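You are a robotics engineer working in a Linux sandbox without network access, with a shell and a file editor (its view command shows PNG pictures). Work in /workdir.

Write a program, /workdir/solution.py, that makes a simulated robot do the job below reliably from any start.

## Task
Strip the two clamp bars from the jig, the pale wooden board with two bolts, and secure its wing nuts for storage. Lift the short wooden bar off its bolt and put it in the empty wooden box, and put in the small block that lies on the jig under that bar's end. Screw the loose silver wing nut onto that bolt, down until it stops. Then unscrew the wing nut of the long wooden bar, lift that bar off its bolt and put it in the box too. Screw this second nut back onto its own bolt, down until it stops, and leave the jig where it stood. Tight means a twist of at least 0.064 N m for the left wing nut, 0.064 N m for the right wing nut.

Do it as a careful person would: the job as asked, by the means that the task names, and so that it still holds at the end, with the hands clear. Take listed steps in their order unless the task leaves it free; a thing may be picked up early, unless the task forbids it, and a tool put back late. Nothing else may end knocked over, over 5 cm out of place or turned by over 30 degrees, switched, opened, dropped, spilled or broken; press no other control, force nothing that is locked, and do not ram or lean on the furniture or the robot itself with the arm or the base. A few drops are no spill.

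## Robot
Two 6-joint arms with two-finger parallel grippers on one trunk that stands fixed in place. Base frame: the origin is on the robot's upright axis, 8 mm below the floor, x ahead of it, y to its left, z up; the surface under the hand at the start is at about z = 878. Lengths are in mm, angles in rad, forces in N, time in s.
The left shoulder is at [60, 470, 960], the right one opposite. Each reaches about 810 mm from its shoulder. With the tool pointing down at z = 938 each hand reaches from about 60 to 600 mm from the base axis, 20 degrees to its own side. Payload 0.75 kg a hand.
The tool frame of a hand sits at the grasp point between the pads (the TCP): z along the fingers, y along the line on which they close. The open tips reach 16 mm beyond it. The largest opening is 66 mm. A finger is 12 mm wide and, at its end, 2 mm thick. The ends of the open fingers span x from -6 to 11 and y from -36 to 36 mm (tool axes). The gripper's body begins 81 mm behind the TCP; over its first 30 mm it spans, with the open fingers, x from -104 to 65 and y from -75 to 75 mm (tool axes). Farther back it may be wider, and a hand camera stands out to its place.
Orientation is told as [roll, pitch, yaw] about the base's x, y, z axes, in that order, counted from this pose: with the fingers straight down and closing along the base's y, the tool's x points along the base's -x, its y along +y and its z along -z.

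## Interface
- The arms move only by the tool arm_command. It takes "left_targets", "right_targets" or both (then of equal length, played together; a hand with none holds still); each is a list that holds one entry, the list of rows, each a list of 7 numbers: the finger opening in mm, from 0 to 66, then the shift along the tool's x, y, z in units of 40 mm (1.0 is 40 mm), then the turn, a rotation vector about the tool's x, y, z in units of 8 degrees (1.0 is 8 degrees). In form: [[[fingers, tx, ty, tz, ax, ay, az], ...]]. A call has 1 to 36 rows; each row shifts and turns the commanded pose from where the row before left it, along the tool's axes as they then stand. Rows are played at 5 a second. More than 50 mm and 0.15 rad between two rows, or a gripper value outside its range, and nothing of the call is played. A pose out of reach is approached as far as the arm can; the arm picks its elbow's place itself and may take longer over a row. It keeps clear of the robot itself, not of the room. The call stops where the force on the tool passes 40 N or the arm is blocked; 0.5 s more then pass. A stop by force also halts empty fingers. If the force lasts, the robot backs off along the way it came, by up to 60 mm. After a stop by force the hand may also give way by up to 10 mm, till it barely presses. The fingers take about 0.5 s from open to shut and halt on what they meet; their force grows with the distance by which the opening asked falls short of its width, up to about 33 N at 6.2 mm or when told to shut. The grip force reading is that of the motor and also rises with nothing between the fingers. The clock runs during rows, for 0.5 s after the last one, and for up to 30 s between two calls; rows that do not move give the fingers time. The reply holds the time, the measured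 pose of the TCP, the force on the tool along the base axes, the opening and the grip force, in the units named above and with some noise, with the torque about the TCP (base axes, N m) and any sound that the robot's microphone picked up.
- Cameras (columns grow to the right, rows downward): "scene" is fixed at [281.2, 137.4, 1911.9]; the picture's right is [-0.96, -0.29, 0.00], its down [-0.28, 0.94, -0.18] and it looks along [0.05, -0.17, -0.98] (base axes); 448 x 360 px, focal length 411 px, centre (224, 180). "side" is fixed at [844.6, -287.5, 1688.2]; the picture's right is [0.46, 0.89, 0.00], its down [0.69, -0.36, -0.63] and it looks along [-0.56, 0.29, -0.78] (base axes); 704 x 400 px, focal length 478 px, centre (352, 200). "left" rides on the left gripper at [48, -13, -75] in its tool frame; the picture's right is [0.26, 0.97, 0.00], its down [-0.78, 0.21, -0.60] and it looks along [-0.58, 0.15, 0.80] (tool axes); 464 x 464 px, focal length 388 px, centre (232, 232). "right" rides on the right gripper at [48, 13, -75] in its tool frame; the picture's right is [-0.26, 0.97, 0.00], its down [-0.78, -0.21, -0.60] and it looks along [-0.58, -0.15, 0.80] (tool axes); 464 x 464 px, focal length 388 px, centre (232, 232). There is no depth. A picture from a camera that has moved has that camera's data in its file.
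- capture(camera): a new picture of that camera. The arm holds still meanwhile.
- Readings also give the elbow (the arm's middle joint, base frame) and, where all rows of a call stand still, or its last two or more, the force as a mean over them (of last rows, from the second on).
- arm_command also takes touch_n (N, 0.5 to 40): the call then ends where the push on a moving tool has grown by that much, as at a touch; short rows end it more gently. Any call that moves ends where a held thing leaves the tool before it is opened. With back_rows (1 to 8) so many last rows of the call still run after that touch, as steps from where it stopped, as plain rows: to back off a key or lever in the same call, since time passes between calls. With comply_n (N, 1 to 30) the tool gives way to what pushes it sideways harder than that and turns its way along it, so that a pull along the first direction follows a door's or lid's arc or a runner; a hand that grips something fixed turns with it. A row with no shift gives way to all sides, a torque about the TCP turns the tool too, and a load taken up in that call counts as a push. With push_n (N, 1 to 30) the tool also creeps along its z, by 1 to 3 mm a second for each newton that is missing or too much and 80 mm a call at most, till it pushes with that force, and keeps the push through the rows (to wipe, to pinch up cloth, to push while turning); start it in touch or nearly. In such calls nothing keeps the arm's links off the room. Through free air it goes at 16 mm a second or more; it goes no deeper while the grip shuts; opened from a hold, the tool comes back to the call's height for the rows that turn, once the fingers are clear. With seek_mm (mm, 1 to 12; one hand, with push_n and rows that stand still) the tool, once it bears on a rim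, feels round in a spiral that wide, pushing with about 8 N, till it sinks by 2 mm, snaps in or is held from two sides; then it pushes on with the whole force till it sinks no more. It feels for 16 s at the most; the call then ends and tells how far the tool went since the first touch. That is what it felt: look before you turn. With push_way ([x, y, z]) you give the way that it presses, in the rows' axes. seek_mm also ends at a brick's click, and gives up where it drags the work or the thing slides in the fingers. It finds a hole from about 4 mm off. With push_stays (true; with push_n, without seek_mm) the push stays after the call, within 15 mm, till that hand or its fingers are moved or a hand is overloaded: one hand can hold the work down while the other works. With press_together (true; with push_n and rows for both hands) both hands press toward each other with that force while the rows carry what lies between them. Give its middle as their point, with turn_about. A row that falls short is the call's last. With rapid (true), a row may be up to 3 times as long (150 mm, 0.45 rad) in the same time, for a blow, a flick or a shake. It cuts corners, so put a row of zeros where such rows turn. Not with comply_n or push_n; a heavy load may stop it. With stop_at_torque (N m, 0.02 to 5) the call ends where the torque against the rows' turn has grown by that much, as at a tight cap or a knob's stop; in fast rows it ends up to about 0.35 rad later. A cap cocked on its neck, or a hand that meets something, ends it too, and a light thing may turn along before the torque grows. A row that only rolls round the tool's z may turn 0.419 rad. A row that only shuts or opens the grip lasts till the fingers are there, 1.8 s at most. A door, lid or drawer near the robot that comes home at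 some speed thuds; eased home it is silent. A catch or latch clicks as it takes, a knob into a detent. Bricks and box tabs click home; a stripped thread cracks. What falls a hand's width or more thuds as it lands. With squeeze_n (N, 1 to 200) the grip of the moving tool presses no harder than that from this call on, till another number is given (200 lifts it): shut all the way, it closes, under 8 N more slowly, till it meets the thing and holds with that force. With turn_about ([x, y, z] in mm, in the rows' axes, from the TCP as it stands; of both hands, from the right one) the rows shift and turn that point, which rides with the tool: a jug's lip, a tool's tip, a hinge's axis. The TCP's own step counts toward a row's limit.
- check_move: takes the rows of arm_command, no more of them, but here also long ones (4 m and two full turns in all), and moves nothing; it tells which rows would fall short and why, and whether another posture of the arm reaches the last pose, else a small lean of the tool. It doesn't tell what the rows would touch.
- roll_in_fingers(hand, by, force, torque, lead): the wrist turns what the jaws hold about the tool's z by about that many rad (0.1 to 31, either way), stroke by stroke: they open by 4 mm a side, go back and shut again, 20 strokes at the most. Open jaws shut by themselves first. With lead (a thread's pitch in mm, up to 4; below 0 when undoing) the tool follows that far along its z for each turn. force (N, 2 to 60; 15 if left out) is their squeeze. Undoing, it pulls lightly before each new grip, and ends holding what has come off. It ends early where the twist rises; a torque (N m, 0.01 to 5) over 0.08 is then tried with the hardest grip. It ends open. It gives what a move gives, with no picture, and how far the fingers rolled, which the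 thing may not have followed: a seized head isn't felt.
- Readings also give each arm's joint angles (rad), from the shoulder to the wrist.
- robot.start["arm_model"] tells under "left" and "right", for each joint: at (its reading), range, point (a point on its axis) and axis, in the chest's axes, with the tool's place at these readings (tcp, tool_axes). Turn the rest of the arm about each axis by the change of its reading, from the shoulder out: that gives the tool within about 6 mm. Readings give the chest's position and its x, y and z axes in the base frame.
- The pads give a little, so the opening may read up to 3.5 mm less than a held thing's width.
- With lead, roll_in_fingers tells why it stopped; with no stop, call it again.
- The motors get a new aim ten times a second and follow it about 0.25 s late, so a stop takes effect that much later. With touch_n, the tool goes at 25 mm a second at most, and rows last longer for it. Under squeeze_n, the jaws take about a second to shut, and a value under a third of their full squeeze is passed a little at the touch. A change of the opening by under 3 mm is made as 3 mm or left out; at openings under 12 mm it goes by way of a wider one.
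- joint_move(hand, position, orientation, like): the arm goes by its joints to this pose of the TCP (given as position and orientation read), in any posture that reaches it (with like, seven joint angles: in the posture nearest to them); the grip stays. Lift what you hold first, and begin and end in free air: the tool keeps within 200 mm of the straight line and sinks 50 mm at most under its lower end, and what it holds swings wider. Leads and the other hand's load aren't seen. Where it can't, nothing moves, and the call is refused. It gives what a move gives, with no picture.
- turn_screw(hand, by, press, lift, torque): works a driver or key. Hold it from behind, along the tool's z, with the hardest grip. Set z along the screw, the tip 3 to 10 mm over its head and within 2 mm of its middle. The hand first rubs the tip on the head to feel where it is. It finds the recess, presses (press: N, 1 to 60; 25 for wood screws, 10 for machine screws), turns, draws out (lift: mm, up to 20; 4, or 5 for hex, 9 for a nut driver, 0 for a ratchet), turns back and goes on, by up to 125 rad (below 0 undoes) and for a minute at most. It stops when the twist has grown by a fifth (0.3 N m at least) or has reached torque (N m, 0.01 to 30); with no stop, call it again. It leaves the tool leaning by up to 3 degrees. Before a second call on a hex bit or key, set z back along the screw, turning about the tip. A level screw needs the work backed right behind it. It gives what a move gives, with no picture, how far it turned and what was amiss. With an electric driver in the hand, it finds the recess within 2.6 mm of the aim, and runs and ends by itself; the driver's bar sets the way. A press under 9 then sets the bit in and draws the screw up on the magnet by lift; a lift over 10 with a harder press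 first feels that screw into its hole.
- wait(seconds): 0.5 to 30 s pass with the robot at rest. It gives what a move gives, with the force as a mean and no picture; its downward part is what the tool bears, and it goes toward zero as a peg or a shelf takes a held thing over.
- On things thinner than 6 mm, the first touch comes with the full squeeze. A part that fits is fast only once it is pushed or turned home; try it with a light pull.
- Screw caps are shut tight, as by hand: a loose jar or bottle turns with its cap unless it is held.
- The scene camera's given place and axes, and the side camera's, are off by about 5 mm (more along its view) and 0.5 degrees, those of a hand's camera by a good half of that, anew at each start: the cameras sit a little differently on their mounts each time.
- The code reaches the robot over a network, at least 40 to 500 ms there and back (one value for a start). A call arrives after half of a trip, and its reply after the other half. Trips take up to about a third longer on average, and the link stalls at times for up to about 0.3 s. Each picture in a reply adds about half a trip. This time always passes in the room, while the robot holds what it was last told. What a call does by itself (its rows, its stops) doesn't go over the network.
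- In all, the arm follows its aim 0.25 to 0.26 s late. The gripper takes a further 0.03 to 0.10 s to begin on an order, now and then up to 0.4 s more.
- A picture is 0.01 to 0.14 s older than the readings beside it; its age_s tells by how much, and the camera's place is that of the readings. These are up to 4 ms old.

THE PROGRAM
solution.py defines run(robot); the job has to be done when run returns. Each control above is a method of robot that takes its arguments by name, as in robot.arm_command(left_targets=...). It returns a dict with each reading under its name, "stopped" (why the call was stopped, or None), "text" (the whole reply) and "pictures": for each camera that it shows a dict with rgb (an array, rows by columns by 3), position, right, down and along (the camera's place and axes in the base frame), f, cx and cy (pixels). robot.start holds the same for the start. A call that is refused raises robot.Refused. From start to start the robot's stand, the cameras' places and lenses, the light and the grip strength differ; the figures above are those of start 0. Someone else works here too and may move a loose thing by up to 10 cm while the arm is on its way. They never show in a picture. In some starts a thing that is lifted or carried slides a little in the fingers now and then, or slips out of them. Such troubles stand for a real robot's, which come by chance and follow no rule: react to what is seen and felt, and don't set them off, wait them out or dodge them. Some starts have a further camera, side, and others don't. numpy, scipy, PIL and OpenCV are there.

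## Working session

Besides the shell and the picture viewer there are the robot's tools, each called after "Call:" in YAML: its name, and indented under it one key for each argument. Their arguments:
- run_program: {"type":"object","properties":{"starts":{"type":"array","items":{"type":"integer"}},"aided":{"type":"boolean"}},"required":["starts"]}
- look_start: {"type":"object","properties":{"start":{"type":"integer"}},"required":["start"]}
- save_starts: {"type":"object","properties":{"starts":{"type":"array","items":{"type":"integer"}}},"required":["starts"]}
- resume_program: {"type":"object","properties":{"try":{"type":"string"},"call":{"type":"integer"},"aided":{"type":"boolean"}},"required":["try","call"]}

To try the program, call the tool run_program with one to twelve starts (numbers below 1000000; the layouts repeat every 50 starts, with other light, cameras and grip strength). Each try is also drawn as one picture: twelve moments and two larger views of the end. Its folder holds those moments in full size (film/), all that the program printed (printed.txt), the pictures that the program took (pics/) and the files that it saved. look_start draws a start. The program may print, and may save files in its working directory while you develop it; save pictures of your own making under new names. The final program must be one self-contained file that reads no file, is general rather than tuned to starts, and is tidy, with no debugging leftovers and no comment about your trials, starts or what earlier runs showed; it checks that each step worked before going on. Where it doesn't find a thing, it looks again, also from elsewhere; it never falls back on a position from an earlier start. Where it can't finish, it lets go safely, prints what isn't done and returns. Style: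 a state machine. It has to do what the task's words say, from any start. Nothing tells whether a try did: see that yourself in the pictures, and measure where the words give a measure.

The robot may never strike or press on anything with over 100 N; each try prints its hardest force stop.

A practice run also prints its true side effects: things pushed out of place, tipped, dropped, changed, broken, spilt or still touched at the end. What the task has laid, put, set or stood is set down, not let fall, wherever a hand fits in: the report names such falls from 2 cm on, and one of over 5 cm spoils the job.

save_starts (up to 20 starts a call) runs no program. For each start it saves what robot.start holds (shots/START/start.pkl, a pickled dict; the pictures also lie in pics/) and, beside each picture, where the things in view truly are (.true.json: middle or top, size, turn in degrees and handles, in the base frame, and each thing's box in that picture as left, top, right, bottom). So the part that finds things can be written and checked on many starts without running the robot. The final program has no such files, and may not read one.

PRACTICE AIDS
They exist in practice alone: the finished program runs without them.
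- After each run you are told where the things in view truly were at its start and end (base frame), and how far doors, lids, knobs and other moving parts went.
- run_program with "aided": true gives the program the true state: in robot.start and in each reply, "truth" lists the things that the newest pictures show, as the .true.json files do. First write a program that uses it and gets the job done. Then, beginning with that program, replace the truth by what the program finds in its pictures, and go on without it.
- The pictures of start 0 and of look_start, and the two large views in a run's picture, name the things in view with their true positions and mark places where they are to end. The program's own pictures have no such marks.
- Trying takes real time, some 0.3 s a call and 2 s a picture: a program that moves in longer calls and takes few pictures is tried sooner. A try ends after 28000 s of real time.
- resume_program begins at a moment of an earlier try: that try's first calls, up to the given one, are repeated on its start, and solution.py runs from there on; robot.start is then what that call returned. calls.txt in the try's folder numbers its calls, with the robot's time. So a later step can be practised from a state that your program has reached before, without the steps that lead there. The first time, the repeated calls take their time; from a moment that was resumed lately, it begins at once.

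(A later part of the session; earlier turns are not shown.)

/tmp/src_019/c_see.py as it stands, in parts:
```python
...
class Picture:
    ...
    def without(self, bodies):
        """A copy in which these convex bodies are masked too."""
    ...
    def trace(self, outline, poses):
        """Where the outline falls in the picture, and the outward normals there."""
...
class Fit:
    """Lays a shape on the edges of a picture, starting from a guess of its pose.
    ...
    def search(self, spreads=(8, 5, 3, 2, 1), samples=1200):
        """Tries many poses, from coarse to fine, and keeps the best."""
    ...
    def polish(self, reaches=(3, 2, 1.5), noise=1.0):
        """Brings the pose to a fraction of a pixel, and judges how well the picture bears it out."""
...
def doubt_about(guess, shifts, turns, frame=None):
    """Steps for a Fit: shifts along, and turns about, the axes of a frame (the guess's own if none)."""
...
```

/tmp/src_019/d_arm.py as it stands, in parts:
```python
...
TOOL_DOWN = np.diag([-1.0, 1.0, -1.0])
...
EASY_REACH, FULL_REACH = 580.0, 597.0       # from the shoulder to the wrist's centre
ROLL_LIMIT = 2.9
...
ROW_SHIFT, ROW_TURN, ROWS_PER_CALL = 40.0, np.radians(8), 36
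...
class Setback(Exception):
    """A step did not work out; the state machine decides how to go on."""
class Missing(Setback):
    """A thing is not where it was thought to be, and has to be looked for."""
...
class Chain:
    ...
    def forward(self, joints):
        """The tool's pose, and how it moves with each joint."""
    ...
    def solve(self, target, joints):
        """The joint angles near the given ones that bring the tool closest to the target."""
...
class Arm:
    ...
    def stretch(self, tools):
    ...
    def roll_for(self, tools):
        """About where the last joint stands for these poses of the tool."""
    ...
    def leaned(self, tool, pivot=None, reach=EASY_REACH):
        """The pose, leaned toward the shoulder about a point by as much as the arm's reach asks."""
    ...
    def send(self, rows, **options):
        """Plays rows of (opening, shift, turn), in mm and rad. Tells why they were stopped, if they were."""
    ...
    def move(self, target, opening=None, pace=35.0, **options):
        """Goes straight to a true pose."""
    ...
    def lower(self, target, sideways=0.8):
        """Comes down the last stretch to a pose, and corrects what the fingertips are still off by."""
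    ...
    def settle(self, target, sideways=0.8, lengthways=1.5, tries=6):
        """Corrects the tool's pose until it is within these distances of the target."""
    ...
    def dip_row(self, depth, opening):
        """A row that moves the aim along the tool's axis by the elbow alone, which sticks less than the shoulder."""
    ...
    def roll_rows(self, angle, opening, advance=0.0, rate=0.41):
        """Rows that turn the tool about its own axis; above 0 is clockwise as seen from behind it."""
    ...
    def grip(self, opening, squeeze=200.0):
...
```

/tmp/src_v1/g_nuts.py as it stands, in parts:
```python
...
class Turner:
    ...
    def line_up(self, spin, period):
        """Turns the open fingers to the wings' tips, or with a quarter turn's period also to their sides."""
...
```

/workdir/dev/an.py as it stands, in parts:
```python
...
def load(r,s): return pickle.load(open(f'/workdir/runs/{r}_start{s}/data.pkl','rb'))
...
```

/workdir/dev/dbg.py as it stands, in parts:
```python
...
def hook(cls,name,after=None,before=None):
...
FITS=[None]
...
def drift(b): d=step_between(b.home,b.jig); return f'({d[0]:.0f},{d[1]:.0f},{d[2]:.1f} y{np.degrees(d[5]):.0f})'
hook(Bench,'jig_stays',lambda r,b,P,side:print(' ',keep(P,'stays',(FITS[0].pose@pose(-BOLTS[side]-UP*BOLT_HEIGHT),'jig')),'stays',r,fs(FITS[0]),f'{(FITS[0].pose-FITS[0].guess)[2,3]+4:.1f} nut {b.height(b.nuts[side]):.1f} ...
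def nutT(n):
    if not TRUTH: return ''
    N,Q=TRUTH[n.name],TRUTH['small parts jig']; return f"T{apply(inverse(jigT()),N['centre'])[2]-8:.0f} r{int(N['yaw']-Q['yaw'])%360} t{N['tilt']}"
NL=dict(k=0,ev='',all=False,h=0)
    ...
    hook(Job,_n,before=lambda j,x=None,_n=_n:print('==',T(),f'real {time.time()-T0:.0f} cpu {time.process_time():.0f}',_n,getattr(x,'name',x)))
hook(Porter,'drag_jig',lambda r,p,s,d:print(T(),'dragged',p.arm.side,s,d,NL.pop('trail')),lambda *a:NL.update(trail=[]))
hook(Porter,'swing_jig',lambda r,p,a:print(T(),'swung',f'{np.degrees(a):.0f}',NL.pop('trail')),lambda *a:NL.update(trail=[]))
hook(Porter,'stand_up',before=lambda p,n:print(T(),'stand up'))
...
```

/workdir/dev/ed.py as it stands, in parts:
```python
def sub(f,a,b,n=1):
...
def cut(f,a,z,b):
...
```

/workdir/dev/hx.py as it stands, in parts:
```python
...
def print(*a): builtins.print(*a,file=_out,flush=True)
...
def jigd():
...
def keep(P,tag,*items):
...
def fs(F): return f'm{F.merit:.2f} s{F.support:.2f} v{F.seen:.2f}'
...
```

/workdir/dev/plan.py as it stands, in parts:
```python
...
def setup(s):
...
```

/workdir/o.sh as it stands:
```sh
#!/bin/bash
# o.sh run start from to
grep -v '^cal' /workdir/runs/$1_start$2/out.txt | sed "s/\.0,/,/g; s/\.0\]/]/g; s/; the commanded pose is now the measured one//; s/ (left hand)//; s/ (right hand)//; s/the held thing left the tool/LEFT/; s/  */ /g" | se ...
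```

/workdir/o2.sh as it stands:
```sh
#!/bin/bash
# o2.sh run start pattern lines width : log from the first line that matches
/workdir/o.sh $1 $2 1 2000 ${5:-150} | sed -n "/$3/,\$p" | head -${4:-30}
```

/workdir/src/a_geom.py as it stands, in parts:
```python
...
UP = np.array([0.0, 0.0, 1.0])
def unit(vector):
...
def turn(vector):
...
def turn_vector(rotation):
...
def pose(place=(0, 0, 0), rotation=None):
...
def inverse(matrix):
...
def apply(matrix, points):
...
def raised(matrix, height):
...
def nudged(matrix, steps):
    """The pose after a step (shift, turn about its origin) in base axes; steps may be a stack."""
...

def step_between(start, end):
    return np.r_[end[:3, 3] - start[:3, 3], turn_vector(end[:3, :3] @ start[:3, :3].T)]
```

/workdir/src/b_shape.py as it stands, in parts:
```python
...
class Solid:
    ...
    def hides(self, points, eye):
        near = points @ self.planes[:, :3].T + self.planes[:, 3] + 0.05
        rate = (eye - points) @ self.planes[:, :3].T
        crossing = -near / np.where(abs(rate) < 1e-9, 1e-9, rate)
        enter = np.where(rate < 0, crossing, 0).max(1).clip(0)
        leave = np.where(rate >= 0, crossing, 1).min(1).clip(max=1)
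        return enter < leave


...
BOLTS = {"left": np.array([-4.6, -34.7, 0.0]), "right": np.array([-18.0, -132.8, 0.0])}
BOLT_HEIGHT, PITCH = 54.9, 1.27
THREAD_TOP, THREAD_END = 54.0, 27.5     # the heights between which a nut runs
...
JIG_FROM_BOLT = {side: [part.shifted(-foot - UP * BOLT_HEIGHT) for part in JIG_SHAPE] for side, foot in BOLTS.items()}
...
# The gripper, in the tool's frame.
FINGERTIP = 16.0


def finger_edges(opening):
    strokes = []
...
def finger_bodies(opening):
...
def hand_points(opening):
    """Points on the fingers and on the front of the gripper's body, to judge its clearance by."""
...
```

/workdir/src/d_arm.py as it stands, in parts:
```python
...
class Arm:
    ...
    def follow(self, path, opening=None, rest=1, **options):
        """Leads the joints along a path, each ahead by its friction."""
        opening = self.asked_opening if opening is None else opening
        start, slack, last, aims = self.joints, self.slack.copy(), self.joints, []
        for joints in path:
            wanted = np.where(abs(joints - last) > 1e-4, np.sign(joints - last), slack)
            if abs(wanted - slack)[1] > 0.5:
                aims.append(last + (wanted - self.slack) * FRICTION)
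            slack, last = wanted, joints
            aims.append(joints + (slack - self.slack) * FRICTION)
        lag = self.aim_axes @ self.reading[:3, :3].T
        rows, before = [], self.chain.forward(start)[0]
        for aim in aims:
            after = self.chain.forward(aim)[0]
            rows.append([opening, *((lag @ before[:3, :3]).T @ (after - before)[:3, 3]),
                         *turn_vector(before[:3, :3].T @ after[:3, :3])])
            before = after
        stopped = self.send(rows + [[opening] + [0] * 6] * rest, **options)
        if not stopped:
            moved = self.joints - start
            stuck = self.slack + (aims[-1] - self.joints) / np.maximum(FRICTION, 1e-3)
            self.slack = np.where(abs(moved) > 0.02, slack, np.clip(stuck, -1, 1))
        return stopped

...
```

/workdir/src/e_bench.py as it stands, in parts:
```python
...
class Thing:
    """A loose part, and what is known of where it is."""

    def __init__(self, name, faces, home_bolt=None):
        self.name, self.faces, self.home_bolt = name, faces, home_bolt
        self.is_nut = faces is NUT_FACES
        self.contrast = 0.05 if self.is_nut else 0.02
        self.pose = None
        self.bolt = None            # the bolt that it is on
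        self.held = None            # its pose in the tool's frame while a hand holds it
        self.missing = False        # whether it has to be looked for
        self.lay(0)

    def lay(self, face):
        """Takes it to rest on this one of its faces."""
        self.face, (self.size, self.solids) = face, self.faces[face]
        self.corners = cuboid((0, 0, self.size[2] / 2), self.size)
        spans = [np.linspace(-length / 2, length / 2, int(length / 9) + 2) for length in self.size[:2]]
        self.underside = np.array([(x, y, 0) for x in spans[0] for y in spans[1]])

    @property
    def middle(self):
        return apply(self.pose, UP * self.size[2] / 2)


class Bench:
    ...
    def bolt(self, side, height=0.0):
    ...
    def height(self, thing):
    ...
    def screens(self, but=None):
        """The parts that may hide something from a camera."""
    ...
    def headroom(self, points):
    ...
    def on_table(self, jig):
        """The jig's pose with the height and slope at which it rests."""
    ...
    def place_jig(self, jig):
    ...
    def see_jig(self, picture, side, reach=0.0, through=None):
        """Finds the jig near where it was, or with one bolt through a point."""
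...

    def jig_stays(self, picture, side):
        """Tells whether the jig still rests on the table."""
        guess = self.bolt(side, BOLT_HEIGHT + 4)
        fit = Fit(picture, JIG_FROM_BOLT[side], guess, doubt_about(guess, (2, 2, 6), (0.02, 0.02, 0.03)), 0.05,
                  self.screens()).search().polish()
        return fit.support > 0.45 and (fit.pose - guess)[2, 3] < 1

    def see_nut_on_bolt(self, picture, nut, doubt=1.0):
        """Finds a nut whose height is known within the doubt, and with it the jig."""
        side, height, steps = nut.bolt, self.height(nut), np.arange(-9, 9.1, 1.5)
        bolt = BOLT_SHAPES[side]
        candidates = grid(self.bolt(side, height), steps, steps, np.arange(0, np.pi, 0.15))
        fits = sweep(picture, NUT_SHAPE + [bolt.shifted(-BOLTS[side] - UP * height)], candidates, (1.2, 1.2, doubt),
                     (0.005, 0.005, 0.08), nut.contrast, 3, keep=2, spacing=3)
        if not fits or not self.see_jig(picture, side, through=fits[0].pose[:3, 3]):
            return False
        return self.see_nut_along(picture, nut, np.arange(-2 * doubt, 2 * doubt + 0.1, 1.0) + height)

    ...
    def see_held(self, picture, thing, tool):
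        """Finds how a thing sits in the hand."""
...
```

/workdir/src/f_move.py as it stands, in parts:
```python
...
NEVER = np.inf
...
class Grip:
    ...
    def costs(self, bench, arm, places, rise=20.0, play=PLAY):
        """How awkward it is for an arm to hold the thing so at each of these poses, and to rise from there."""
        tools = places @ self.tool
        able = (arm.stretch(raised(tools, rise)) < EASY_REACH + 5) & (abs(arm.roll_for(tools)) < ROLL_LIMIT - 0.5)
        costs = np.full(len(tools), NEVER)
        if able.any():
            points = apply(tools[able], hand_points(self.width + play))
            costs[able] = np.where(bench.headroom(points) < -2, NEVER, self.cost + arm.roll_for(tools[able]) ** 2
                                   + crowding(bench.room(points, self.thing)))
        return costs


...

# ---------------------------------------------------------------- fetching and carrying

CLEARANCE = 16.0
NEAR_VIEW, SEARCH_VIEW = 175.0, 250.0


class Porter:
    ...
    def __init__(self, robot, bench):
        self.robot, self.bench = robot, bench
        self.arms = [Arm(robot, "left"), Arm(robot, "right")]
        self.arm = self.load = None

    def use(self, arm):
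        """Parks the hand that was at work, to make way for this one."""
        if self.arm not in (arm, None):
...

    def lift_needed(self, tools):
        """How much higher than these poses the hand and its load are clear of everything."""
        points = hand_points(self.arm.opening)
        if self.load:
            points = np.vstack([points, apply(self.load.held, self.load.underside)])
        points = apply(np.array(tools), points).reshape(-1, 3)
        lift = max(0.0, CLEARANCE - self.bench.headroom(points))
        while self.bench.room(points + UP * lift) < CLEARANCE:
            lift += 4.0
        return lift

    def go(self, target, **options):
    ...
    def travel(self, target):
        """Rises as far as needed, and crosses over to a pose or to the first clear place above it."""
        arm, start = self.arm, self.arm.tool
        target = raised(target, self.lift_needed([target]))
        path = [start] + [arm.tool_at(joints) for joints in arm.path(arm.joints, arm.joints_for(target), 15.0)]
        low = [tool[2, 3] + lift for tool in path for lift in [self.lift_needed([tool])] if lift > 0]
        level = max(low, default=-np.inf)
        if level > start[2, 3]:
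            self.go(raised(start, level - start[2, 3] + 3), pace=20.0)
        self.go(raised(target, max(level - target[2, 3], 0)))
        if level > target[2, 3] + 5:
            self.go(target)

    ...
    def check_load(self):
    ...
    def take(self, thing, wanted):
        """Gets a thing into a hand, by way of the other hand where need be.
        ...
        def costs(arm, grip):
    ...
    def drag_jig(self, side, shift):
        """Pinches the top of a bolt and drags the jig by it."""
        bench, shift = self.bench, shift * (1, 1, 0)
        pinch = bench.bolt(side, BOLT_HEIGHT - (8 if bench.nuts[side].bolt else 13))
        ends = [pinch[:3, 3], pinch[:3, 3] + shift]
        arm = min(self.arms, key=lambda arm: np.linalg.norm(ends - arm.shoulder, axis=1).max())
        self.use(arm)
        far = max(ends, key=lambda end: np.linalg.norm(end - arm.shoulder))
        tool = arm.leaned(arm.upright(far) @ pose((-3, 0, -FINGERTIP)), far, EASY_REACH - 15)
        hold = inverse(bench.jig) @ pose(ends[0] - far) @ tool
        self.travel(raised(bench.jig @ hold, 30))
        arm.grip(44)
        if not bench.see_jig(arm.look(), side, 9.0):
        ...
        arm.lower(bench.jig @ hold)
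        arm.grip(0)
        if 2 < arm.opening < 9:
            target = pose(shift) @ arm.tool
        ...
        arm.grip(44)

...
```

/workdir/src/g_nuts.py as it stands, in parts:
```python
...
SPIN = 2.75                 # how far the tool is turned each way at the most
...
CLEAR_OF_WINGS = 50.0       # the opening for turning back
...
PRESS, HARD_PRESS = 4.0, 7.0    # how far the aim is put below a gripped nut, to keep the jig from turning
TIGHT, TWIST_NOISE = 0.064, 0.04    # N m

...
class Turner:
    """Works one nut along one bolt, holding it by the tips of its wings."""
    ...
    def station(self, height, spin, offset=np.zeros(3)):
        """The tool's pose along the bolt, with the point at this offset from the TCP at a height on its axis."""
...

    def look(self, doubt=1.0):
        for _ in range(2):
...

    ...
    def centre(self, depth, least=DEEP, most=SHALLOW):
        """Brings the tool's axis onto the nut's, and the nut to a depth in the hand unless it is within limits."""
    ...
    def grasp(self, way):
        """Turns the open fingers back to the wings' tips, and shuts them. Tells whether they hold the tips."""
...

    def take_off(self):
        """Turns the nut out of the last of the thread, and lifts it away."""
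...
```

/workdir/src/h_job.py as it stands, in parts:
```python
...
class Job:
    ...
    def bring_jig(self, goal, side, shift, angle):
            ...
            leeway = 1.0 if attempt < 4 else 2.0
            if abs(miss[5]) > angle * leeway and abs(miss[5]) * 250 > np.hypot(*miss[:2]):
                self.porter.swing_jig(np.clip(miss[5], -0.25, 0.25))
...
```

```bash
cd /workdir && for r in 018_start30 019_start30 019_start3 019_start11; do echo "## $r"; grep -nE "h1[0-3]\.|h[0-9]\." runs/$r/out.txt | sed 's/  */ /g' | cut -c1-170 | (head -5; echo ...; tail -3); done; sed -n '1,14p' runs/025_start30/out.txt | cut -c1-120
```

```text
## 018_start30
56: 37 544/905 NO m0.39 s0.50 v1.00 ; m0.00 s0.12 v0.17 h11.6>11.0 T8 r119 t5 [ 0.4 -4.6 15.9] ttLttLtt jig 0,-274,0 y189 t5
57: 38 545/905 NO m0.38 s0.46 v1.00 ; m-0.00 s0.11 v0.19 h11.0>9.5 T8 r119 t5 [-0.1 -4.6 17.4] jig 0,-274,0 y189 t5
...
## 019_start30
61: 43 485/828 h13.5>13.4 T13 r283 t5 [-1.5 1.2 15.8] jig 30,-13,0 y-14 t5
63: 44 491/842 h13.1>13.0 T13 r197 t5 [-0.8 0.4 15.6] jig 31,-13,0 y-13 t5
65: 45 497/852 h12.9>13.3 T13 r157 t5 [-1.1 -0.6 14. ] jig 32,-13,0 y-13 t5
67: 46 502/866 h13.0>12.8 T13 r70 t5 [-0.3 -0.6 15.9] jig 32,-13,0 y-13 t5
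69: 47 508/876 h12.6>12.7 T13 r28 t5 [-0.8 -1.9 13. ] jig 31,-13,0 y-13 t5
...
## 019_start3
70: 50 523/932 h13.6>13.3 T13 r181 t5 [-0.6 0.2 15.6] tLtt jig 54,-15,0 y-21 t5
73: 51 534/955 h13.2>13.3 T13 r55 t5 [-0.5 0.6 15.6] jig 54,-14,0 y-21 t5
75: 52 540/966 h13.1>12.6 T13 r15 t5 [-0.6 -0.3 16.3] jig 55,-15,0 y-21 t5
77: 53 546/975 h12.4>13.1 T13 r333 t5 [-1.4 -0.5 16.1] jig 55,-16,0 y-21 t5
79: 54 551/985 h12.9>12.9 T13 r296 t5 [ 0.8 -0.2 14.8] jig 55,-16,0 y-21 t5
...
## 019_start11
57: 40 502/846 h13.3>13.5 T12 r167 t5 [-1.8 -0.9 20.8] Lttt jig 110,-87,0 y-76 t5
59: 41 509/860 h13.2>13.3 T12 r80 t5 [ 0.5 -0.6 18.5] t jig 110,-86,0 y-77 t5
...
0 30.0 239.0 -82.0 27.8 5 2 2 0 2 4 2 -2 27.8
1 29.0 61.0 -82.0 27.8 6 1 6 1 5 7 1 1 27.8
2 28.0 242.0 -82.0 27.8 5 5 6 -3 2 3 1 2 27.8
3 28.0 65.0 -82.0 27.8 5 1 3 4 -2 6 14 15 27.8
4 27.0 248.0 -82.0 28.1 14 17 12 15 11 9 10 15 27.8
5 26.0 71.0 -82.0 28.1 19 10 17 13 17 14 13 15 27.8
6 26.0 253.0 -82.0 28.1 13 16 15 14 13 14 8 16 27.8
7 27.0 72.0 -82.0 27.8 -13 -16 -9 -16 -17 -18 -17 -8 27.8
8 27.0 249.0 -82.0 27.8 -13 -15 -16 -18 -19 -13 -13 -12 28.1
9 28.0 65.0 -81.0 27.8 -14 -16 -14 -18 -18 -18 -13 -14 27.8
10 28.0 243.0 -79.0 26.9 -16 -6 -2 -3 0 -8 -2 -2 26.4
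11 29.0 63.0 -79.0 26.9 0 -6 -3 -2 -3 -7 -8 -7 26.4
12 30.0 242.0 -78.0 26.9 -5 -4 -6 -1 -1 -5 -4 -1 26.4
13 30.0 63.0 -78.0 26.9 -2 3 0 1 -1 1 -2 -1 26.4
```

```bash
cd /workdir/dev && cat > tr.py <<'E'
import pickle,sys,numpy as np
np.set_printoptions(suppress=True,linewidth=200,precision=1)
r,s,a,b=sys.argv[1:5]; nm=sys.argv[5] if len(sys.argv)>5 else 'left wing nut'
T=pickle.load(open(f'/workdir/runs/{r}_start{s}/trace.pkl','rb'))
J0=T[0]['truth']['small parts jig']
for e in T:
    if int(a)<=e['n']<=int(b):
        J=e['truth']['small parts jig'];N=e['truth'][nm]; R=e['rows']
        d=np.subtract(J['centre'],J0['centre']).astype(int)
        p=e['tool'][:3,3]
        print(e['n'],'/'.join(x[:6] for x in e['st'][-3:] if x not in('follow','send')),f"dz{R[:,3].sum():.0f} r{np.degrees(R[:,6].sum()):.0f} o{e['o']:.0f} p{p[0]:.0f},{p[1]:.0f},{p[2]:.1f} s{e['slack'][1]:.1f} q{np.degrees(e['q'][1]):.2f} f{e['f'][2]:.0f} J{d[0]},{d[1]},{d[2]} y{J['yaw']-J0['yaw']:.0f} t{J['tilt']} N{N['centre'][0]:.0f},{N['centre'][1]:.0f},{N['centre'][2]:.0f} t{N['tilt']}")
print('stretch',[round(e['stretch']) for e in T if e['n']>=int(b)][:1])
E
python tr.py 028 2 896 924
```

```text
896 run_to/stroke/grasp dz0 r6 o50 p445,132,960.0 s0.4 q30.70 f2 J7,11,0 y5 t5 N436,126,939 t5
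897 stroke/grasp/grip dz0 r0 o27 p444,132,960.0 s0.4 q30.74 f2 J5,12,0 y5 t4 N435,127,939 t4
898 screw_/run_to/stroke dz4 r0 o26 p444,132,957.8 s0.4 q30.53 f10 J5,11,0 y5 t5 N434,127,939 t4
899 screw_/run_to/stroke dz1 r180 o26 p444,133,957.2 s0.4 q30.53 f-1 J6,12,0 y4 t4 N435,128,938 t4
900 run_to/stroke/let_go dz-4 r-180 o50 p443,133,958.5 s0.4 q30.51 f-3 J6,13,0 y4 t5 N434,128,938 t5
901 stroke/grasp/grip dz0 r0 o27 p443,133,958.6 s0.4 q30.56 f-1 J5,13,0 y4 t5 N434,128,938 t5
902 screw_/run_to/stroke dz4 r0 o27 p444,133,958.3 s0.4 q30.57 f7 J6,12,0 y4 t5 N435,128,938 t5
903 screw_/run_to/stroke dz1 r180 o26 p444,133,957.4 s0.4 q30.54 f1 J6,12,0 y4 t4 N435,128,938 t4
904 run_to/stroke/let_go dz-4 r-180 o50 p444,133,959.8 s0.4 q30.52 f2 J6,12,0 y4 t5 N434,128,938 t5
906 stroke/grasp/grip dz0 r0 o26 p444,133,959.6 s0.4 q30.47 f0 J5,11,2 y4 t4 N434,127,940 t4
907 screw_/run_to/stroke dz4 r0 o26 p444,133,958.4 s0.4 q30.49 f3 J6,11,1 y4 t4 N434,127,939 t4
908 screw_/run_to/stroke dz1 r180 o26 p444,132,956.2 s0.4 q30.56 f0 J6,12,0 y4 t4 N435,128,937 t4
909 run_to/stroke/let_go dz-4 r-180 o50 p443,133,958.4 s0.4 q30.55 f-2 J5,12,0 y4 t5 N434,128,937 t5
910 stroke/grasp/grip dz0 r0 o27 p444,133,958.4 s0.4 q30.55 f1 J5,12,0 y4 t4 N434,128,938 t4
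911 screw_/run_to/stroke dz4 r0 o27 p444,132,957.8 s0.4 q30.48 f6 J5,11,0 y4 t4 N435,127,937 t4
912 screw_/run_to/stroke dz1 r180 o26 p445,132,956.8 s0.4 q30.58 f9 J15,11,0 y-12 t3 N435,128,937 t3
913 run_to/stroke/let_go dz-4 r-180 o50 p444,133,958.7 s0.4 q30.60 f-3 J14,11,0 y-12 t5 N433,128,937 t5
915 centre/trim dz-0 r0 o50 p444,133,958.6 s0.4 q30.63 f1 J14,11,0 y-12 t5 N433,128,937 t5
916 stroke/grasp/grip dz0 r0 o27 p444,133,958.5 s0.4 q30.60 f0 J13,10,1 y-12 t2 N434,127,938 t2
917 screw_/run_to/stroke dz4 r0 o26 p443,132,956.4 s0.4 q30.62 f9 J12,10,0 y-12 t2 N433,127,937 t2
918 screw_/run_to/stroke dz1 r180 o26 p442,132,956.1 s0.4 q30.56 f3 J26,1,1 y-44 t1 N432,127,938 t1
919 run_to/stroke/let_go dz-4 r-180 o50 p442,132,958.9 s0.4 q30.62 f3 J24,3,0 y-44 t5 N427,132,936 t5
920 run_to/stroke/grasp dz0 r-5 o50 p443,132,958.9 s0.4 q30.60 f-2 J24,3,0 y-44 t5 N427,132,936 t5
921 stroke/grasp/grip dz0 r0 o26 p442,132,958.8 s0.4 q30.55 f1 J27,0,3 y-43 t1 N433,127,940 t1
922 screw_/run_to/stroke dz4 r0 o26 p442,132,956.6 s0.4 q30.53 f6 J27,0,1 y-43 t1 N432,127,937 t1
923 screw_/run_to/stroke dz1 r180 o26 p442,132,955.5 s0.4 q30.56 f5 J29,-3,2 y-52 t1 N432,127,938 t2
924 run_to/stroke/let_go dz-4 r-180 o50 p441,132,957.7 s0.4 q30.57 f-3 J26,-1,0 y-52 t5 N427,132,935 t5
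stretch [533]
```

```bash
cd /workdir/dev && python tr.py 028 7 161 178 'right wing nut'; grep -h stays ../runs/02[78]*/out.txt | cut -c1-80; python - <<'E'
import pickle,numpy as np
np.set_printoptions(suppress=True,linewidth=200,precision=2)
T=pickle.load(open('/workdir/runs/028_start20/trace.pkl','rb'))
for e in T:
    if 74<=e['n']<=78: print(e['n'],e['st'][-4:],e['q'],e['stretch'].round(),e['rows'][0])
E
../o2.sh 028 20 'stow short' 16 120 | tail -7
```

```text
162 lower/move dz21 r1 o45 p477,266,917.8 s0.9 q20.92 f6 J-1,-1,0 y0 t5 N470,276,890 t5
163 pick/lower/ease dz-4 r0 o45 p477,267,916.2 s0.7 q20.89 f3 J-1,-1,0 y0 t5 N470,276,890 t5
164 take/pick/grip dz0 r0 o28 p477,267,916.0 s0.3 q20.91 f6 J-1,-1,0 y0 t5 N470,275,890 t5
165 go/move dz-90 r0 o28 p476,268,991.5 s0.3 q16.45 f-8 J-1,-1,0 y0 t5 N470,276,965 t10
166 go/move dz22 r-144 o28 p443,59,983.9 s-1.0 q41.27 f-9 J-1,-1,0 y0 t5 N435,69,956 t6
167 put_on/move dz-16 r-1 o28 p442,60,982.8 s1.0 q40.55 f1 J-1,-1,0 y0 t5 N434,70,955 t6
169 lower/move dz30 r1 o28 p441,57,973.7 s-1.0 q40.44 f7 J-1,-1,0 y0 t5 N434,67,946 t7
170 put_on/lower/ease dz-6 r-0 o28 p441,57,973.5 s1.0 q40.59 f-6 J-1,-1,0 y0 t5 N433,67,945 t7
171 lower/trim dz-0 r0 o28 p442,55,973.6 s0.4 q40.54 f3 J-1,-1,0 y0 t5 N434,65,946 t7
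172 lower/trim dz0 r-0 o28 p442,55,973.5 s0.4 q40.59 f6 J-1,-1,0 y0 t5 N434,64,945 t7
173 lower/move dz13 r-0 o27 p443,56,971.3 s0.4 q40.61 f13 J-1,-1,0 y0 t5 N434,65,945 t13
174 lower/move dz4 r0 o26 p443,56,969.5 s1.0 q40.80 f0 J-1,-1,0 y0 t5 N434,66,944 t15
175 lower/move dz2 r0 o26 p443,57,969.5 s1.0 q40.89 f6 J-1,-1,0 y0 t5 N434,66,944 t15
176 put_on/lower/ease dz-6 r-0 o26 p443,57,969.3 s1.0 q40.89 f13 J-1,-1,0 y0 t5 N434,66,944 t16
177 attemp/screw_/put_on dz3 r316 o26 p440,54,960.3 s0.4 q41.19 f-4 J1,1,0 y1 t5 N430,62,938 t24
178 attemp/screw_/put_on dz-2 r-180 o50 p441,55,961.1 s0.4 q41.33 f2 J1,1,0 y1 t5 N381,26,880 t109
stretch [574]
  47 stays True m0.11 s0.78 v0.18 -0.5 nut 69.8 jig -8,5,0 y1 t5
  39 stays False m0.14 s0.87 v0.19 9.5 nut 64.6 jig -7,-1,9 y6 t5
  41 stays True m0.15 s0.91 v0.19 -1.6 nut 69.9 jig -8,-1,0 y6 t5
  53 stays True m0.07 s0.59 v0.20 0.2 nut 59.0 jig -56,61,0 y26 t5
  50 stays True m0.15 s0.95 v0.20 -1.3 nut 67.9 jig -6,2,0 y3 t5
  72 stays False m0.13 s0.95 v0.17 5.9 nut 62.1 jig -2,-11,6 y10 t5
  74 stays False m0.13 s0.94 v0.18 6.1 nut 63.6 jig -2,-11,8 y10 t6
  76 stays True m0.14 s0.91 v0.19 -0.9 nut 74.1 jig -3,-8,0 y9 t5
  50 stays True m0.14 s0.94 v0.19 -2.4 nut 62.6 jig -2,-7,0 y8 t5
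  60 stays True m0.14 s0.92 v0.19 -1.7 nut 65.6 jig 10,13,0 y5 t5
  54 stays False m0.11 s0.94 v0.16 6.5 nut 64.2 jig -10,2,9 y6 t6
  56 stays True m0.11 s0.89 v0.16 0.8 nut 69.0 jig -12,7,0 y5 t5
  53 stays True m0.07 s0.74 v0.14 4.5 nut 60.1 jig -37,28,5 y-2 t5
  59 stays True m0.15 s0.97 v0.19 -2.5 nut 64.8 jig 3,6,0 y4 t5
  53 stays True m0.11 s0.86 v0.16 4.9 nut 59.4 jig -27,25,5 y2 t4
74 ['put', 'lower', 'move', 'follow'] [ 0.47  0.51  1.45  0.39  0.86 -1.01] 490.0 [ 0.   -2.04 -1.55  4.18  0.    0.   -0.  ]
75 ['stow', 'put', 'lower', 'ease'] [ 0.47  0.51  1.45  0.39  0.87 -1.01] 490.0 [ 0.   -3.12 -0.69 -5.33  0.01 -0.01 -0.  ]
76 ['stow', 'put', 'release', 'grip'] [ 0.47  0.51  1.45  0.39  0.86 -1.01] 491.0 [34.8  0.   0.   0.   0.   0.   0. ]
77 ['travel', 'go', 'move', 'follow'] [ 0.47  0.48  1.41  0.36  0.94 -0.97] 498.0 [ 34.8   -7.16  -1.78 -12.5    0.02  -0.02  -0.01]
52/82 released; fell 1.0 believed -0.8 e0,1,-0 t5 jig -8,5,0 y-2 t5
 13 again short bar m0.61 s0.83 v1.00 e1,0,-0 t5
 14 again short bar m0.39 s0.91 v0.65 e3,2,-0 t5
64/100 picked short bar r -25.0 26.8 [ 3.3 0. 21.1] jig -8,5,0 y-2 t5
 15 box NO m0.04 s0.60 v0.09 
 16 held m0.37 s0.67 v0.64 [-0.4 -0.1 23.8] -26 e3,7,0 t1
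76/116 released; fell 2.0 believed 0.3 e3,7,2 t0 jig -8,5,0 y-2 t5
```

```bash
cd /workdir/dev && cat ed.py && cat plan.py && cat > e6.py <<'E'
from ed import *
# rows that are too long are split
sub('d_arm','''        rows, before = [], self.chain.forward(start)[0]
        for aim in aims:
            after = self.chain.forward(aim)[0]
            rows.append([opening, *((lag @ before[:3, :3]).T @ (after - before)[:3, 3]),
                         *turn_vector(before[:3, :3].T @ after[:3, :3])])
            before = after
''','''        rows, before = [], self.chain.forward(start)[0]
        for aim in aims:
            step = step_between(before, self.chain.forward(aim)[0])
            parts = int(max(np.linalg.norm(step[:3]) / ROW_SHIFT, np.linalg.norm(step[3:]) / ROW_TURN)) + 1
            for part in [step / parts] * parts:
                rows.append([opening, *(part[:3] @ lag @ before[:3, :3]), *(part[3:] @ before[:3, :3])])
                before = nudged(before, part)
''')
sub('a_geom','''def step_between(''','''def crossing(eyes, points):
    """The point nearest to the lines from these eyes through these points."""
    across = [np.eye(3) - np.outer(sight, sight) for sight in unit(np.subtract(points, eyes))]
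    return np.linalg.solve(sum(across), sum(part @ eye for part, eye in zip(across, eyes)))


def step_between(''')
sub('b_shape','''        crossing = -near / np.where(abs(rate) < 1e-9, 1e-9, rate)
        enter = np.where(rate < 0, crossing, 0).max(1).clip(0)
        leave = np.where(rate >= 0, crossing, 1).min(1).clip(max=1)''','''        share = -near / np.where(abs(rate) < 1e-9, 1e-9, rate)
        enter = np.where(rate < 0, share, 0).max(1).clip(0)
        leave = np.where(rate >= 0, share, 1).min(1).clip(max=1)''')
cut('e_bench','    def jig_stays(','    def see_nut_on_bolt(','''    def clear_of_bolt(self, picture, nut):
        """Tells whether a held nut is seen well above its bolt, so that the jig has not risen with it."""
        side = nut.home_bolt
        guess = self.bolt(side, BOLT_HEIGHT + 4)
        fit = Fit(picture, JIG_FROM_BOLT[side], guess, doubt_about(guess, (2, 2, 6), (0.02, 0.02, 0.03)), 0.05,
                  self.screens()).search().polish()
        rise = (fit.pose - self.bolt(side, BOLT_HEIGHT))[2, 3]
        return fit.support > 0.45 and rise < 4 and self.height(nut) - max(rise, 0) > THREAD_TOP + 7

''')
sub('f_move','''            costs[able] = np.where(bench.headroom(points) < -2, NEVER, self.cost + arm.roll_for(tools[able]) ** 2
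''','''            floor = np.minimum(bench.headroom(places[able, None, :3, 3]), 0) - 2
            costs[able] = np.where(bench.headroom(points) < floor, NEVER, self.cost + arm.roll_for(tools[able]) ** 2
''')
sub('f_move','''# ---------------------------------------------------------------- fetching and carrying
''','''def brace_pose(bench, arm, side):
    """A pose with the shut fingers on the board's near edge, clear of a hand that turns above a bolt, if there is one."""
    tools = np.array([pose(tip, turn(UP * bearing) @ turn([0, -lean, 0]) @ TOOL_DOWN @ turn(UP * spin)) @ FROM_FINGERTIP
                      for tip in apply(bench.jig, [(-76, -163, 0), (-70, 140, 0)])
                      for bearing in np.radians(np.arange(-90, 91, 15)) for lean in np.radians(np.arange(10, 51, 10))
                      for spin in np.radians(np.arange(0, 360, 30))])
    tools = tools[(arm.stretch(raised(tools, 70)) < EASY_REACH) & (abs(arm.roll_for(tools)) < ROLL_LIMIT - 0.5)]
    hand = hand_points(0)
    points = apply(tools, hand)
    away = np.linalg.norm(apply(inverse(bench.bolt(side)), points)[..., :2], axis=-1).min(-1) - TURNING_HAND
    room = np.minimum(bench.room(points), bench.headroom(points[:, hand[:, 2] < -20]) - 10)
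    spare = np.minimum(away, room).clip(max=30) - 10 * tools[:, 2, 2]
    return tools[np.argmax(spare)] if (np.minimum(away, room) > 15).any() else None


# ---------------------------------------------------------------- fetching and carrying
''')
sub('b_shape','''FINGERTIP = 16.0
''','''FINGERTIP = 16.0
FROM_FINGERTIP = pose((-3, 0, -FINGERTIP))      # the tool's frame, from the middle of the shut fingertips
TURNING_HAND = 110.0                            # how far from its axis the gripper's body reaches
''')
sub('f_move','pose((-3, 0, -FINGERTIP))','FROM_FINGERTIP',0)
sub('f_move','''        self.arm = self.load = None

''','''        self.arm = self.load = None
        self.helper = None          # the other arm, while it holds the jig down

''')
sub('f_move','''    def lift_needed(''','''    def brace(self, side):
        """Has the other hand hold the jig down while this one works a bolt, where there is room for both."""
        helper = next(arm for arm in self.arms if arm is not self.arm)
        post = brace_pose(self.bench, helper, side)
        if self.helper is None and post is not None:
            self.helper = helper
            helper.move(raised(post, 70), 0)
            helper.move(raised(post, 15), pace=15.0)
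            helper.settle(raised(post, 15), 3.0, 5.0, 2)
            helper.move(post, pace=8.0)
            helper.send([[0] * 7] * 8, push_n=BRACE_FORCE, push_way=(-helper.reading[2, :3]).tolist(), push_stays=True)

    def unbrace(self):
        helper, self.helper = self.helper, None
        if helper:
            helper.move(raised(helper.tool, 85), pace=15.0)
            helper.move(helper.parked)

    def lift_needed(''')
sub('f_move','''        arm, start = self.arm, self.arm.tool
        target =''','''        self.unbrace()
        arm, start = self.arm, self.arm.tool
        target =''')
sub('f_move','''CLEARANCE = 16.0
''','''CLEARANCE = 16.0
BRACE_FORCE = 12.0
''')
sub('f_move','if 2 < arm.opening < 9:','if arm.opening > 2:')
sub('h_job','abs(miss[5]) * 250','abs(miss[5]) * 150')
sub('g_nuts','0.064, 0.04 ','0.064, 0.07 ')
cut('g_nuts','    def look(','    @property\n    def base','''    def picture(self):
        """A picture from the working hand, with the fingers of the helping one masked."""
        helper = self.porter.helper
        return self.arm.look().without([apply(helper.tool, body) for body in finger_bodies(0)] if helper else [])

    def look(self, doubt=1.0):
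        for _ in range(2):
            if self.bench.see_nut_on_bolt(self.picture(), self.nut, doubt):
                return
            doubt = max(doubt, 3.0)
        raise Missing(self.nut, f"the {self.nut.name} is not where it should be on its bolt")

    def see_bolt(self):
        self.porter.check_load()
        picture = self.picture()
        if not self.bench.see_jig(picture, self.side, 9.0):
            raise Setback(f"the {self.side} bolt is not where it should be")
        return picture

    def gauge(self):
        """Sights the bolt's top before and after half a turn of the hand, which tells how high the hand truly is."""
        bench, eyes, tops = self.bench, [], []
        for rows in [], self.arm.roll_rows(-np.pi, self.arm.asked_opening):
            self.arm.send(rows)
            eyes.append(self.see_bolt().camera[:3, 3])
            tops.append(bench.bolt(self.side, BOLT_HEIGHT)[:3, 3])
        resting = apply(bench.on_table(bench.jig), BOLTS[self.side] + UP * BOLT_HEIGHT)
        self.arm.errors[8] += np.clip((resting - crossing(eyes, tops))[2], -6, 6)

    def approach(self):
        """Brings the open fingers down round the bolt, to just above the nut."""
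        self.porter.use(self.arm)
        self.porter.travel(self.station(BOLT_HEIGHT + 35, np.pi / 2))
        self.arm.grip(CLEAR_OF_WINGS)
        self.porter.brace(self.side)
        self.gauge()
        self.porter.go(self.station(self.height + 42, self.arm.spin), pace=15.0)
        self.look(2.0)

''')
cut('g_nuts','    def take_off(',None,'''    def comes_off(self):
        """Tries the gripped nut with a light pull. Keeps it in the hand if it is free, and else lets go of it."""
        arm, nut, down = self.arm, self.nut, self.arm.tool
        for _ in range(2):
            if (arm.tool - down)[2, 3] < 12:
                arm.move(arm.leaned(pose(self.bench.jig[:3, 2] * 17) @ down, reach=FULL_REACH), pace=5.0)
        nut.pose = arm.tool @ nut.held
        if self.bench.clear_of_bolt(self.picture(), nut):
            self.porter.load, nut.bolt = nut, None
            self.porter.check_load()
            return True
        arm.lower(down, 2.0)
        nut.pose, nut.bolt = self.bench.bolt(self.side, THREAD_TOP - 1), self.side
        self.porter.load = nut.held = None
        arm.send([[CLEAR_OF_WINGS] + [0] * 6] + arm.roll_rows(-np.sign(arm.spin) * np.pi, CLEAR_OF_WINGS))
        return False

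    def take_off(self):
        """Turns the nut out of the last of the thread, and lifts it away."""
        arm, nut = self.arm, self.nut
        for _ in range(8):
            self.centre(20, 17, 23)
            if self.grasp(-1):
                nut.held = inverse(arm.tool) @ nut.pose
                arm.send(arm.roll_rows(-SPIN - arm.spin, 0))
                if self.comes_off():
                    return
            self.look()
        raise Setback(f"the {nut.name} does not come off")

    def hover(self, spin):
        """Holds the nut a little above its bolt."""
        above = self.station(THREAD_TOP + 15, spin, self.nut.held[:3, 3])
        self.arm.move(above, pace=10.0)
        self.arm.settle(above, 2.0, 4.0, 3)

    def put_on(self):
        """Fetches the loose nut, sets it on the bolt and starts it on the thread."""
        arm, bench, nut, porter = self.arm, self.bench, self.nut, self.porter
        porter.take(nut, lambda hand, grip: 0.0 if hand is arm and grip.lean == 0 else NEVER)
        porter.travel(self.station(THREAD_TOP + 20, np.pi - SPIN, nut.held[:3, 3]))
        porter.brace(self.side)
        self.hover(np.pi - SPIN)
        self.gauge()
        for _ in range(3):
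            if not bench.see_held(self.see_bolt(), nut, arm.tool) or np.hypot(*nut.held[:2, 2]) > 0.1 or abs(nut.held[0, 3]) > 3:
                raise Setback(f"the {nut.name} sits askew in the hand")
            arm.lower(self.station(THREAD_TOP + 5, -SPIN, nut.held[:3, 3]), 0.5)
            porter.check_load()
            arm.lower(self.station(THREAD_TOP - 1, -SPIN, nut.held[:3, 3]), 5.0)
            arm.send([arm.dip_row(2, 0)] + arm.roll_rows(SPIN - arm.spin, 0, 1.2, 0.3))
            if not self.comes_off():
                return self.look()
            self.hover(-SPIN)
        raise Setback(f"the {nut.name} does not take the thread")
''')
E
```

```text
def sub(f,a,b,n=1):
    f=f'/workdir/src/{f}.py' if '/' not in f else '/workdir/'+f
    s=open(f).read(); assert s.count(a)>=1,(f,a); assert n==0 or s.count(a)==1,(f,a,'many'); open(f,'w').write(s.replace(a,b))
def cut(f,a,z,b):
    f=f'/workdir/src/{f}.py' if '/' not in f else '/workdir/'+f
    s=open(f).read(); i=s.index(a); j=len(s) if z is None else s.index(z,i+1); open(f,'w').write(s[:i]+b+s[j:])
from eng import *
for _f in ('d_arm','e_bench','f_move','g_nuts','h_job'): exec(open(f'/workdir/src/{_f}.py').read())
class R: pass
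def setup(s):
    r=R(); r.start=start(s); T=truth(s); b=Bench(); J=jigtruth(T)
    b.table=flat_pose(J[0,3],J[1,3],J[2,3]-16.8,heading(J)); b.jig=b.home=J; b.box=b.table@pose((23.5,-330,0))
    b.short_bar.pose=J@pose((-15.9,-133.8,19.3),Rot.from_euler('xyz',[-4.3,-7.1,-30.9],degrees=True).as_matrix())@pose((0,0,-6))
    b.long_bar.pose=J@flat_pose(-8.5,-32.3,0,np.radians(-36.2)); b.block.pose=J@flat_pose(-2.6,-159.4,0,np.radians(30))
    b.nuts['right'].pose=b.table@flat_pose(-107,-230,0,np.pi/2); b.nuts['left'].pose=b.bolt('left',27)
    for t in(b.short_bar,b.long_bar,b.nuts['left']): t.bolt=t.home_bolt
    return b,Porter(r,b)
def fake(b,P,out):
    def pick(arm,grip): P.arm=arm; P.load=grip.thing; grip.thing.held=inverse(grip.tool); grip.thing.bolt=None; out.append(f'{arm.side[0]}{grip.lean:.0f}')
    def put(pl,play=16):
        th=P.load; th.pose=pl; l=inverse(b.jig)@pl; rm=b.room(apply(pl@inverse(th.held),hand_points(35)),th); th.held=P.load=None
        if b.over_board(pl[:3,3]): out.append(f'({l[0,3]:.0f},{l[1,3]:.0f},{np.degrees(heading(l)):.0f})')
        else: out.append(f'[{rm:.0f} {b.room(apply(pl,th.underside+UP*5),th):.0f}]')
    P.pick,P.put=pick,put; P.view=P.travel=P.overview=b.box_moved=lambda *a:None; b.see_again=b.see_box=lambda *a:True; X=R(); X.without=lambda *a:0; Arm.look=lambda s:X
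if __name__=='__main__':
  for s in map(int,sys.argv[1:]):
    b,P=setup(s); out=[]; t0=time.time(); fake(b,P,out)
    try:
        for th in(b.short_bar,b.block,b.nuts['right'],b.long_bar,b.nuts['left']):
            out.append('|'); t=Turner(P,th.home_bolt or 'right'); b.place_jig(t.jig_place)
            if th is b.long_bar:
                n=P.load=t.nut; n.held=inverse(Grip(n,0,1,0).tool); n.bolt=None; P.arm=t.arm; t.arm.joints=t.arm.joints_for(t.station(90,-SPIN)); P.set_aside()
            if th.is_nut: P.take(th,lambda arm,grip:0 if arm is t.arm and grip.lean==0 else NEVER); th.pose=b.bolt(th.home_bolt,27); th.held=None
            else: P.stow(th)
    except Setback as e: out.append('FAIL '+str(e))
    print(s,' '.join(out))
```

```bash
cd /workdir/dev && python e6.py && cat > e7.py <<'E'
from ed import *
sub('g_nuts','''            if not bench.see_held(self.see_bolt(), nut, arm.tool) or np.hypot(*nut.held[:2, 2]) > 0.1 or abs(nut.held[0, 3]) > 3:
                raise Setback(f"the {nut.name} sits askew in the hand")
            arm.lower(self.station(THREAD_TOP + 5, -SPIN, nut.held[:3, 3]), 0.5)
            porter.check_load()
''','''            self.line_up()
''')
sub('g_nuts','''    def put_on(self):''','''    def line_up(self):
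        """Brings the held nut onto the bolt's axis, just above its top."""
        arm, nut = self.arm, self.nut
        for _ in range(2):
            seen = self.bench.see_held(self.see_bolt(), nut, arm.tool)
            if not seen or np.hypot(*nut.held[:2, 2]) > 0.1 or abs(nut.held[0, 3]) > 3:
                raise Setback(f"the {nut.name} sits askew in the hand")
            arm.lower(self.station(THREAD_TOP + 6, -SPIN, nut.held[:3, 3]), 0.5)

    def put_on(self):''')
sub('g_nuts','arm, bench, nut, porter = self.arm, self.bench, self.nut, self.porter','arm, nut, porter = self.arm, self.nut, self.porter')
cut('g_nuts','    def gauge(','    def approach(','''    def gauge(self):
        """Sights the bolt before and after half a turn of the hand, which tells how high the hand truly is."""
        bench, mark, eyes, marks = self.bench, BOLTS[self.side] + UP * 20, [], []
        for rows in [], self.arm.roll_rows(-np.pi, self.arm.asked_opening):
            self.arm.send(rows)
            eyes.append(self.see_bolt().camera[:3, 3])
            marks.append(apply(bench.jig, mark))
        self.arm.errors[8] += np.clip((apply(bench.on_table(bench.jig), mark) - crossing(eyes, marks))[2], -6, 6)

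''')
cut('dev/dbg.py',"hook(Bench,'jig_stays'",'def nutT','''hook(Bench,'clear_of_bolt',lambda r,b,P,n:print(' ',keep(P,'stays',(FITS[0].pose@pose(-BOLTS[n.home_bolt]-UP*BOLT_HEIGHT),'jig'),(n.pose,'nut')),'free',r,fs(FITS[0]),f'{(FITS[0].pose-FITS[0].guess)[2,3]+4:.1f} nut {b.height(n):.1f}',nutT(n),jigd()))
hook(Turner,'gauge',lambda r,t:print('   gauge',f"{t.arm.errors[8]-NL['e8']:.1f}"),lambda t:NL.update(e8=t.arm.errors[8]))
hook(Porter,'brace',lambda r,p,s:print(T(),'brace',p.helper and (p.helper.side,p.helper.force,apply(inverse(p.bench.jig)@p.helper.tool,(3,0,16))),jigd()))
''')
sub('dev/dbg.py',"print(T(),'dragged',p.arm.side,s,d,NL.pop('trail')),lambda *a:NL.update(trail=[]))","print(T(),'dragged',p.arm.side[0],s[0],d[:2].round(),jigd()))")
sub('dev/dbg.py',"f'{np.degrees(a):.0f}',NL.pop('trail')),lambda *a:NL.update(trail=[]))","f'{np.degrees(a):.0f}',jigd()))")
E
python e7.py; cat > br.py <<'E'
from plan import *
for s in range(50):
    b,P=setup(s); out=[]
    b.short_bar.pose=b.block.pose=None
    for side in 'right','left':
        t=Turner(P,side); b.place_jig(t.jig_place); h=[a for a in P.arms if a is not t.arm][0]
        b.nuts['right'].pose=b.bolt('right',27)
        t0=time.time(); p=brace_pose(b,h,side)
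        if p is None: out.append(t.arm.side[0]+'-'); continue
        pts=apply(p,hand_points(0)); away=np.linalg.norm(apply(inverse(b.bolt(side)),pts)[:,:2],axis=1).min()
        out.append(f'{t.arm.side[0]} a{away:.0f} r{b.room(pts):.0f} l{np.degrees(np.arccos(-p[2,2])):.0f} q{h.roll_for(p):.1f}' if side=='left' else t.arm.side[0]+'+')
    print(s,*out,end=' | ')
E
python br.py
```

```text
0 l- l a134 r21 l40 q-1.3 | 1 l- l a130 r23 l40 q-1.3 | 2 l- l a130 r23 l40 q-1.4 | 3 l- l a133 r21 l40 q-1.2 | 4 l- l a132 r21 l40 q-1.3 | 5 l- l a135 r20 l40 q-1.3 | 6 l- l a131 r21 l40 q-1.3 | 7 l- l a135 r20 l40 q-1.3 | 8 l- l a135 r19 l40 q-1.3 | 9 l- l a130 r22 l40 q-1.4 | 10 l- l a131 r21 l40 q-1.4 | 11 r+ l a132 r21 l40 q-1.3 | 12 l- l a132 r21 l40 q-1.3 | 13 l- l a134 r20 l40 q-1.2 | 14 l- l a133 r21 l40 q-1.4 | 15 r+ l a134 r31 l40 q1.7 | 16 r+ l a135 r19 l40 q-1.4 | 17 l- l a129 r25 l40 q-1.3 | 18 r+ l a135 r19 l40 q-1.3 | 19 r+ l a133 r21 l40 q-1.3 | 20 l- l a135 r19 l40 q-1.4 | 21 l- l a131 r21 l40 q-1.3 | 22 l- l a131 r21 l40 q-1.3 | 23 r+ l a130 r29 l40 q2.0 | 24 l- l a127 r22 l30 q-2.3 | 25 r+ l a134 r21 l40 q-1.3 | 26 r+ l a135 r20 l40 q-1.3 | 27 l- l a134 r21 l40 q-1.2 | 28 l- l a131 r21 l40 q-1.3 | 29 l- l a134 r21 l40 q-1.3 | 30 l- l a129 r24 l40 q-1.2 | 31 l- l a131 r21 l40 q-1.2 | 32 l- l a135 r19 l40 q-1.3 | 33 l- l a132 r21 l40 q-1.3 | 34 l- l a131 r21 l40 q-1.3 | 35 r+ l a130 r21 l40 q2.0 | 36 l- l a135 r18 l40 q-1.3 | 37 r+ l a134 r21 l40 q-1.3 | 38 r+ l a134 r21 l40 q-1.3 | 39 r+ l a134 r21 l40 q-1.2 | 40 l- l a132 r21 l40 q-1.3 | 41 l- l a133 r21 l40 q-1.3 | 42 l- l a130 r23 l40 q-1.3 | 43 l- l a131 r21 l40 q-1.3 | 44 l- l a135 r20 l40 q-1.3 | 45 l- l a133 r21 l40 q-1.3 | 46 l- l a130 r23 l40 q-1.2 | 47 l- l a132 r21 l40 q-1.2 | 48 r+ l a135 r19 l40 q-1.3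 | 49 r+ l a135 r20 l40 q-1.3 | 
```

```bash
cd /workdir && ./o2.sh 028 7 'stand up' 26 110 | grep -v ' jig m\|^==\|on_bolt'; cd dev; python vw.py 4 0.6 028:7:47,48,55,56 
```

```text
191/317 stand up
 48 again right wing nut m0.44 s0.65 v1.00 e-2,-0,4 t109
 49 again right wing nut NO m0.41 s0.44 v1.00 e-2,-0,4 t109
setback while trying to screw the loose nut down: the right wing nut is no longer where it was
 53 lying right wing nut m0.23 s0.37 v1.00 ; m0.36 s0.69 v1.00 e-1,1,5 t109
 54 again right wing nut NO m0.31 s0.44 v1.00 e-1,1,5 t109
 55 lying right wing nut m0.26 s0.51 v1.00 ; m0.35 s0.72 v0.85 e-1,2,4 t109
 56 again right wing nut m0.35 s0.52 v1.00 e-2,-0,4 t109
212/349 stand up
 57 again right wing nut m0.44 s0.54 v1.00 e-2,-0,4 t109
 58 again right wing nut m0.39 s0.54 v1.00 e-3,-0,5 t109
setback while trying to screw the loose nut down: the fingers did not close on the right wing nut
 62 lying right wing nut m0.24 s0.44 v1.00 ; m0.41 s0.67 v1.00 e-1,0,3 t113
 63 again right wing nut m0.38 s0.54 v1.00 e-3,-0,4 t113
234/380 stand up
setback while trying to screw the loose nut down: no hand can get hold of the right wing nut
```

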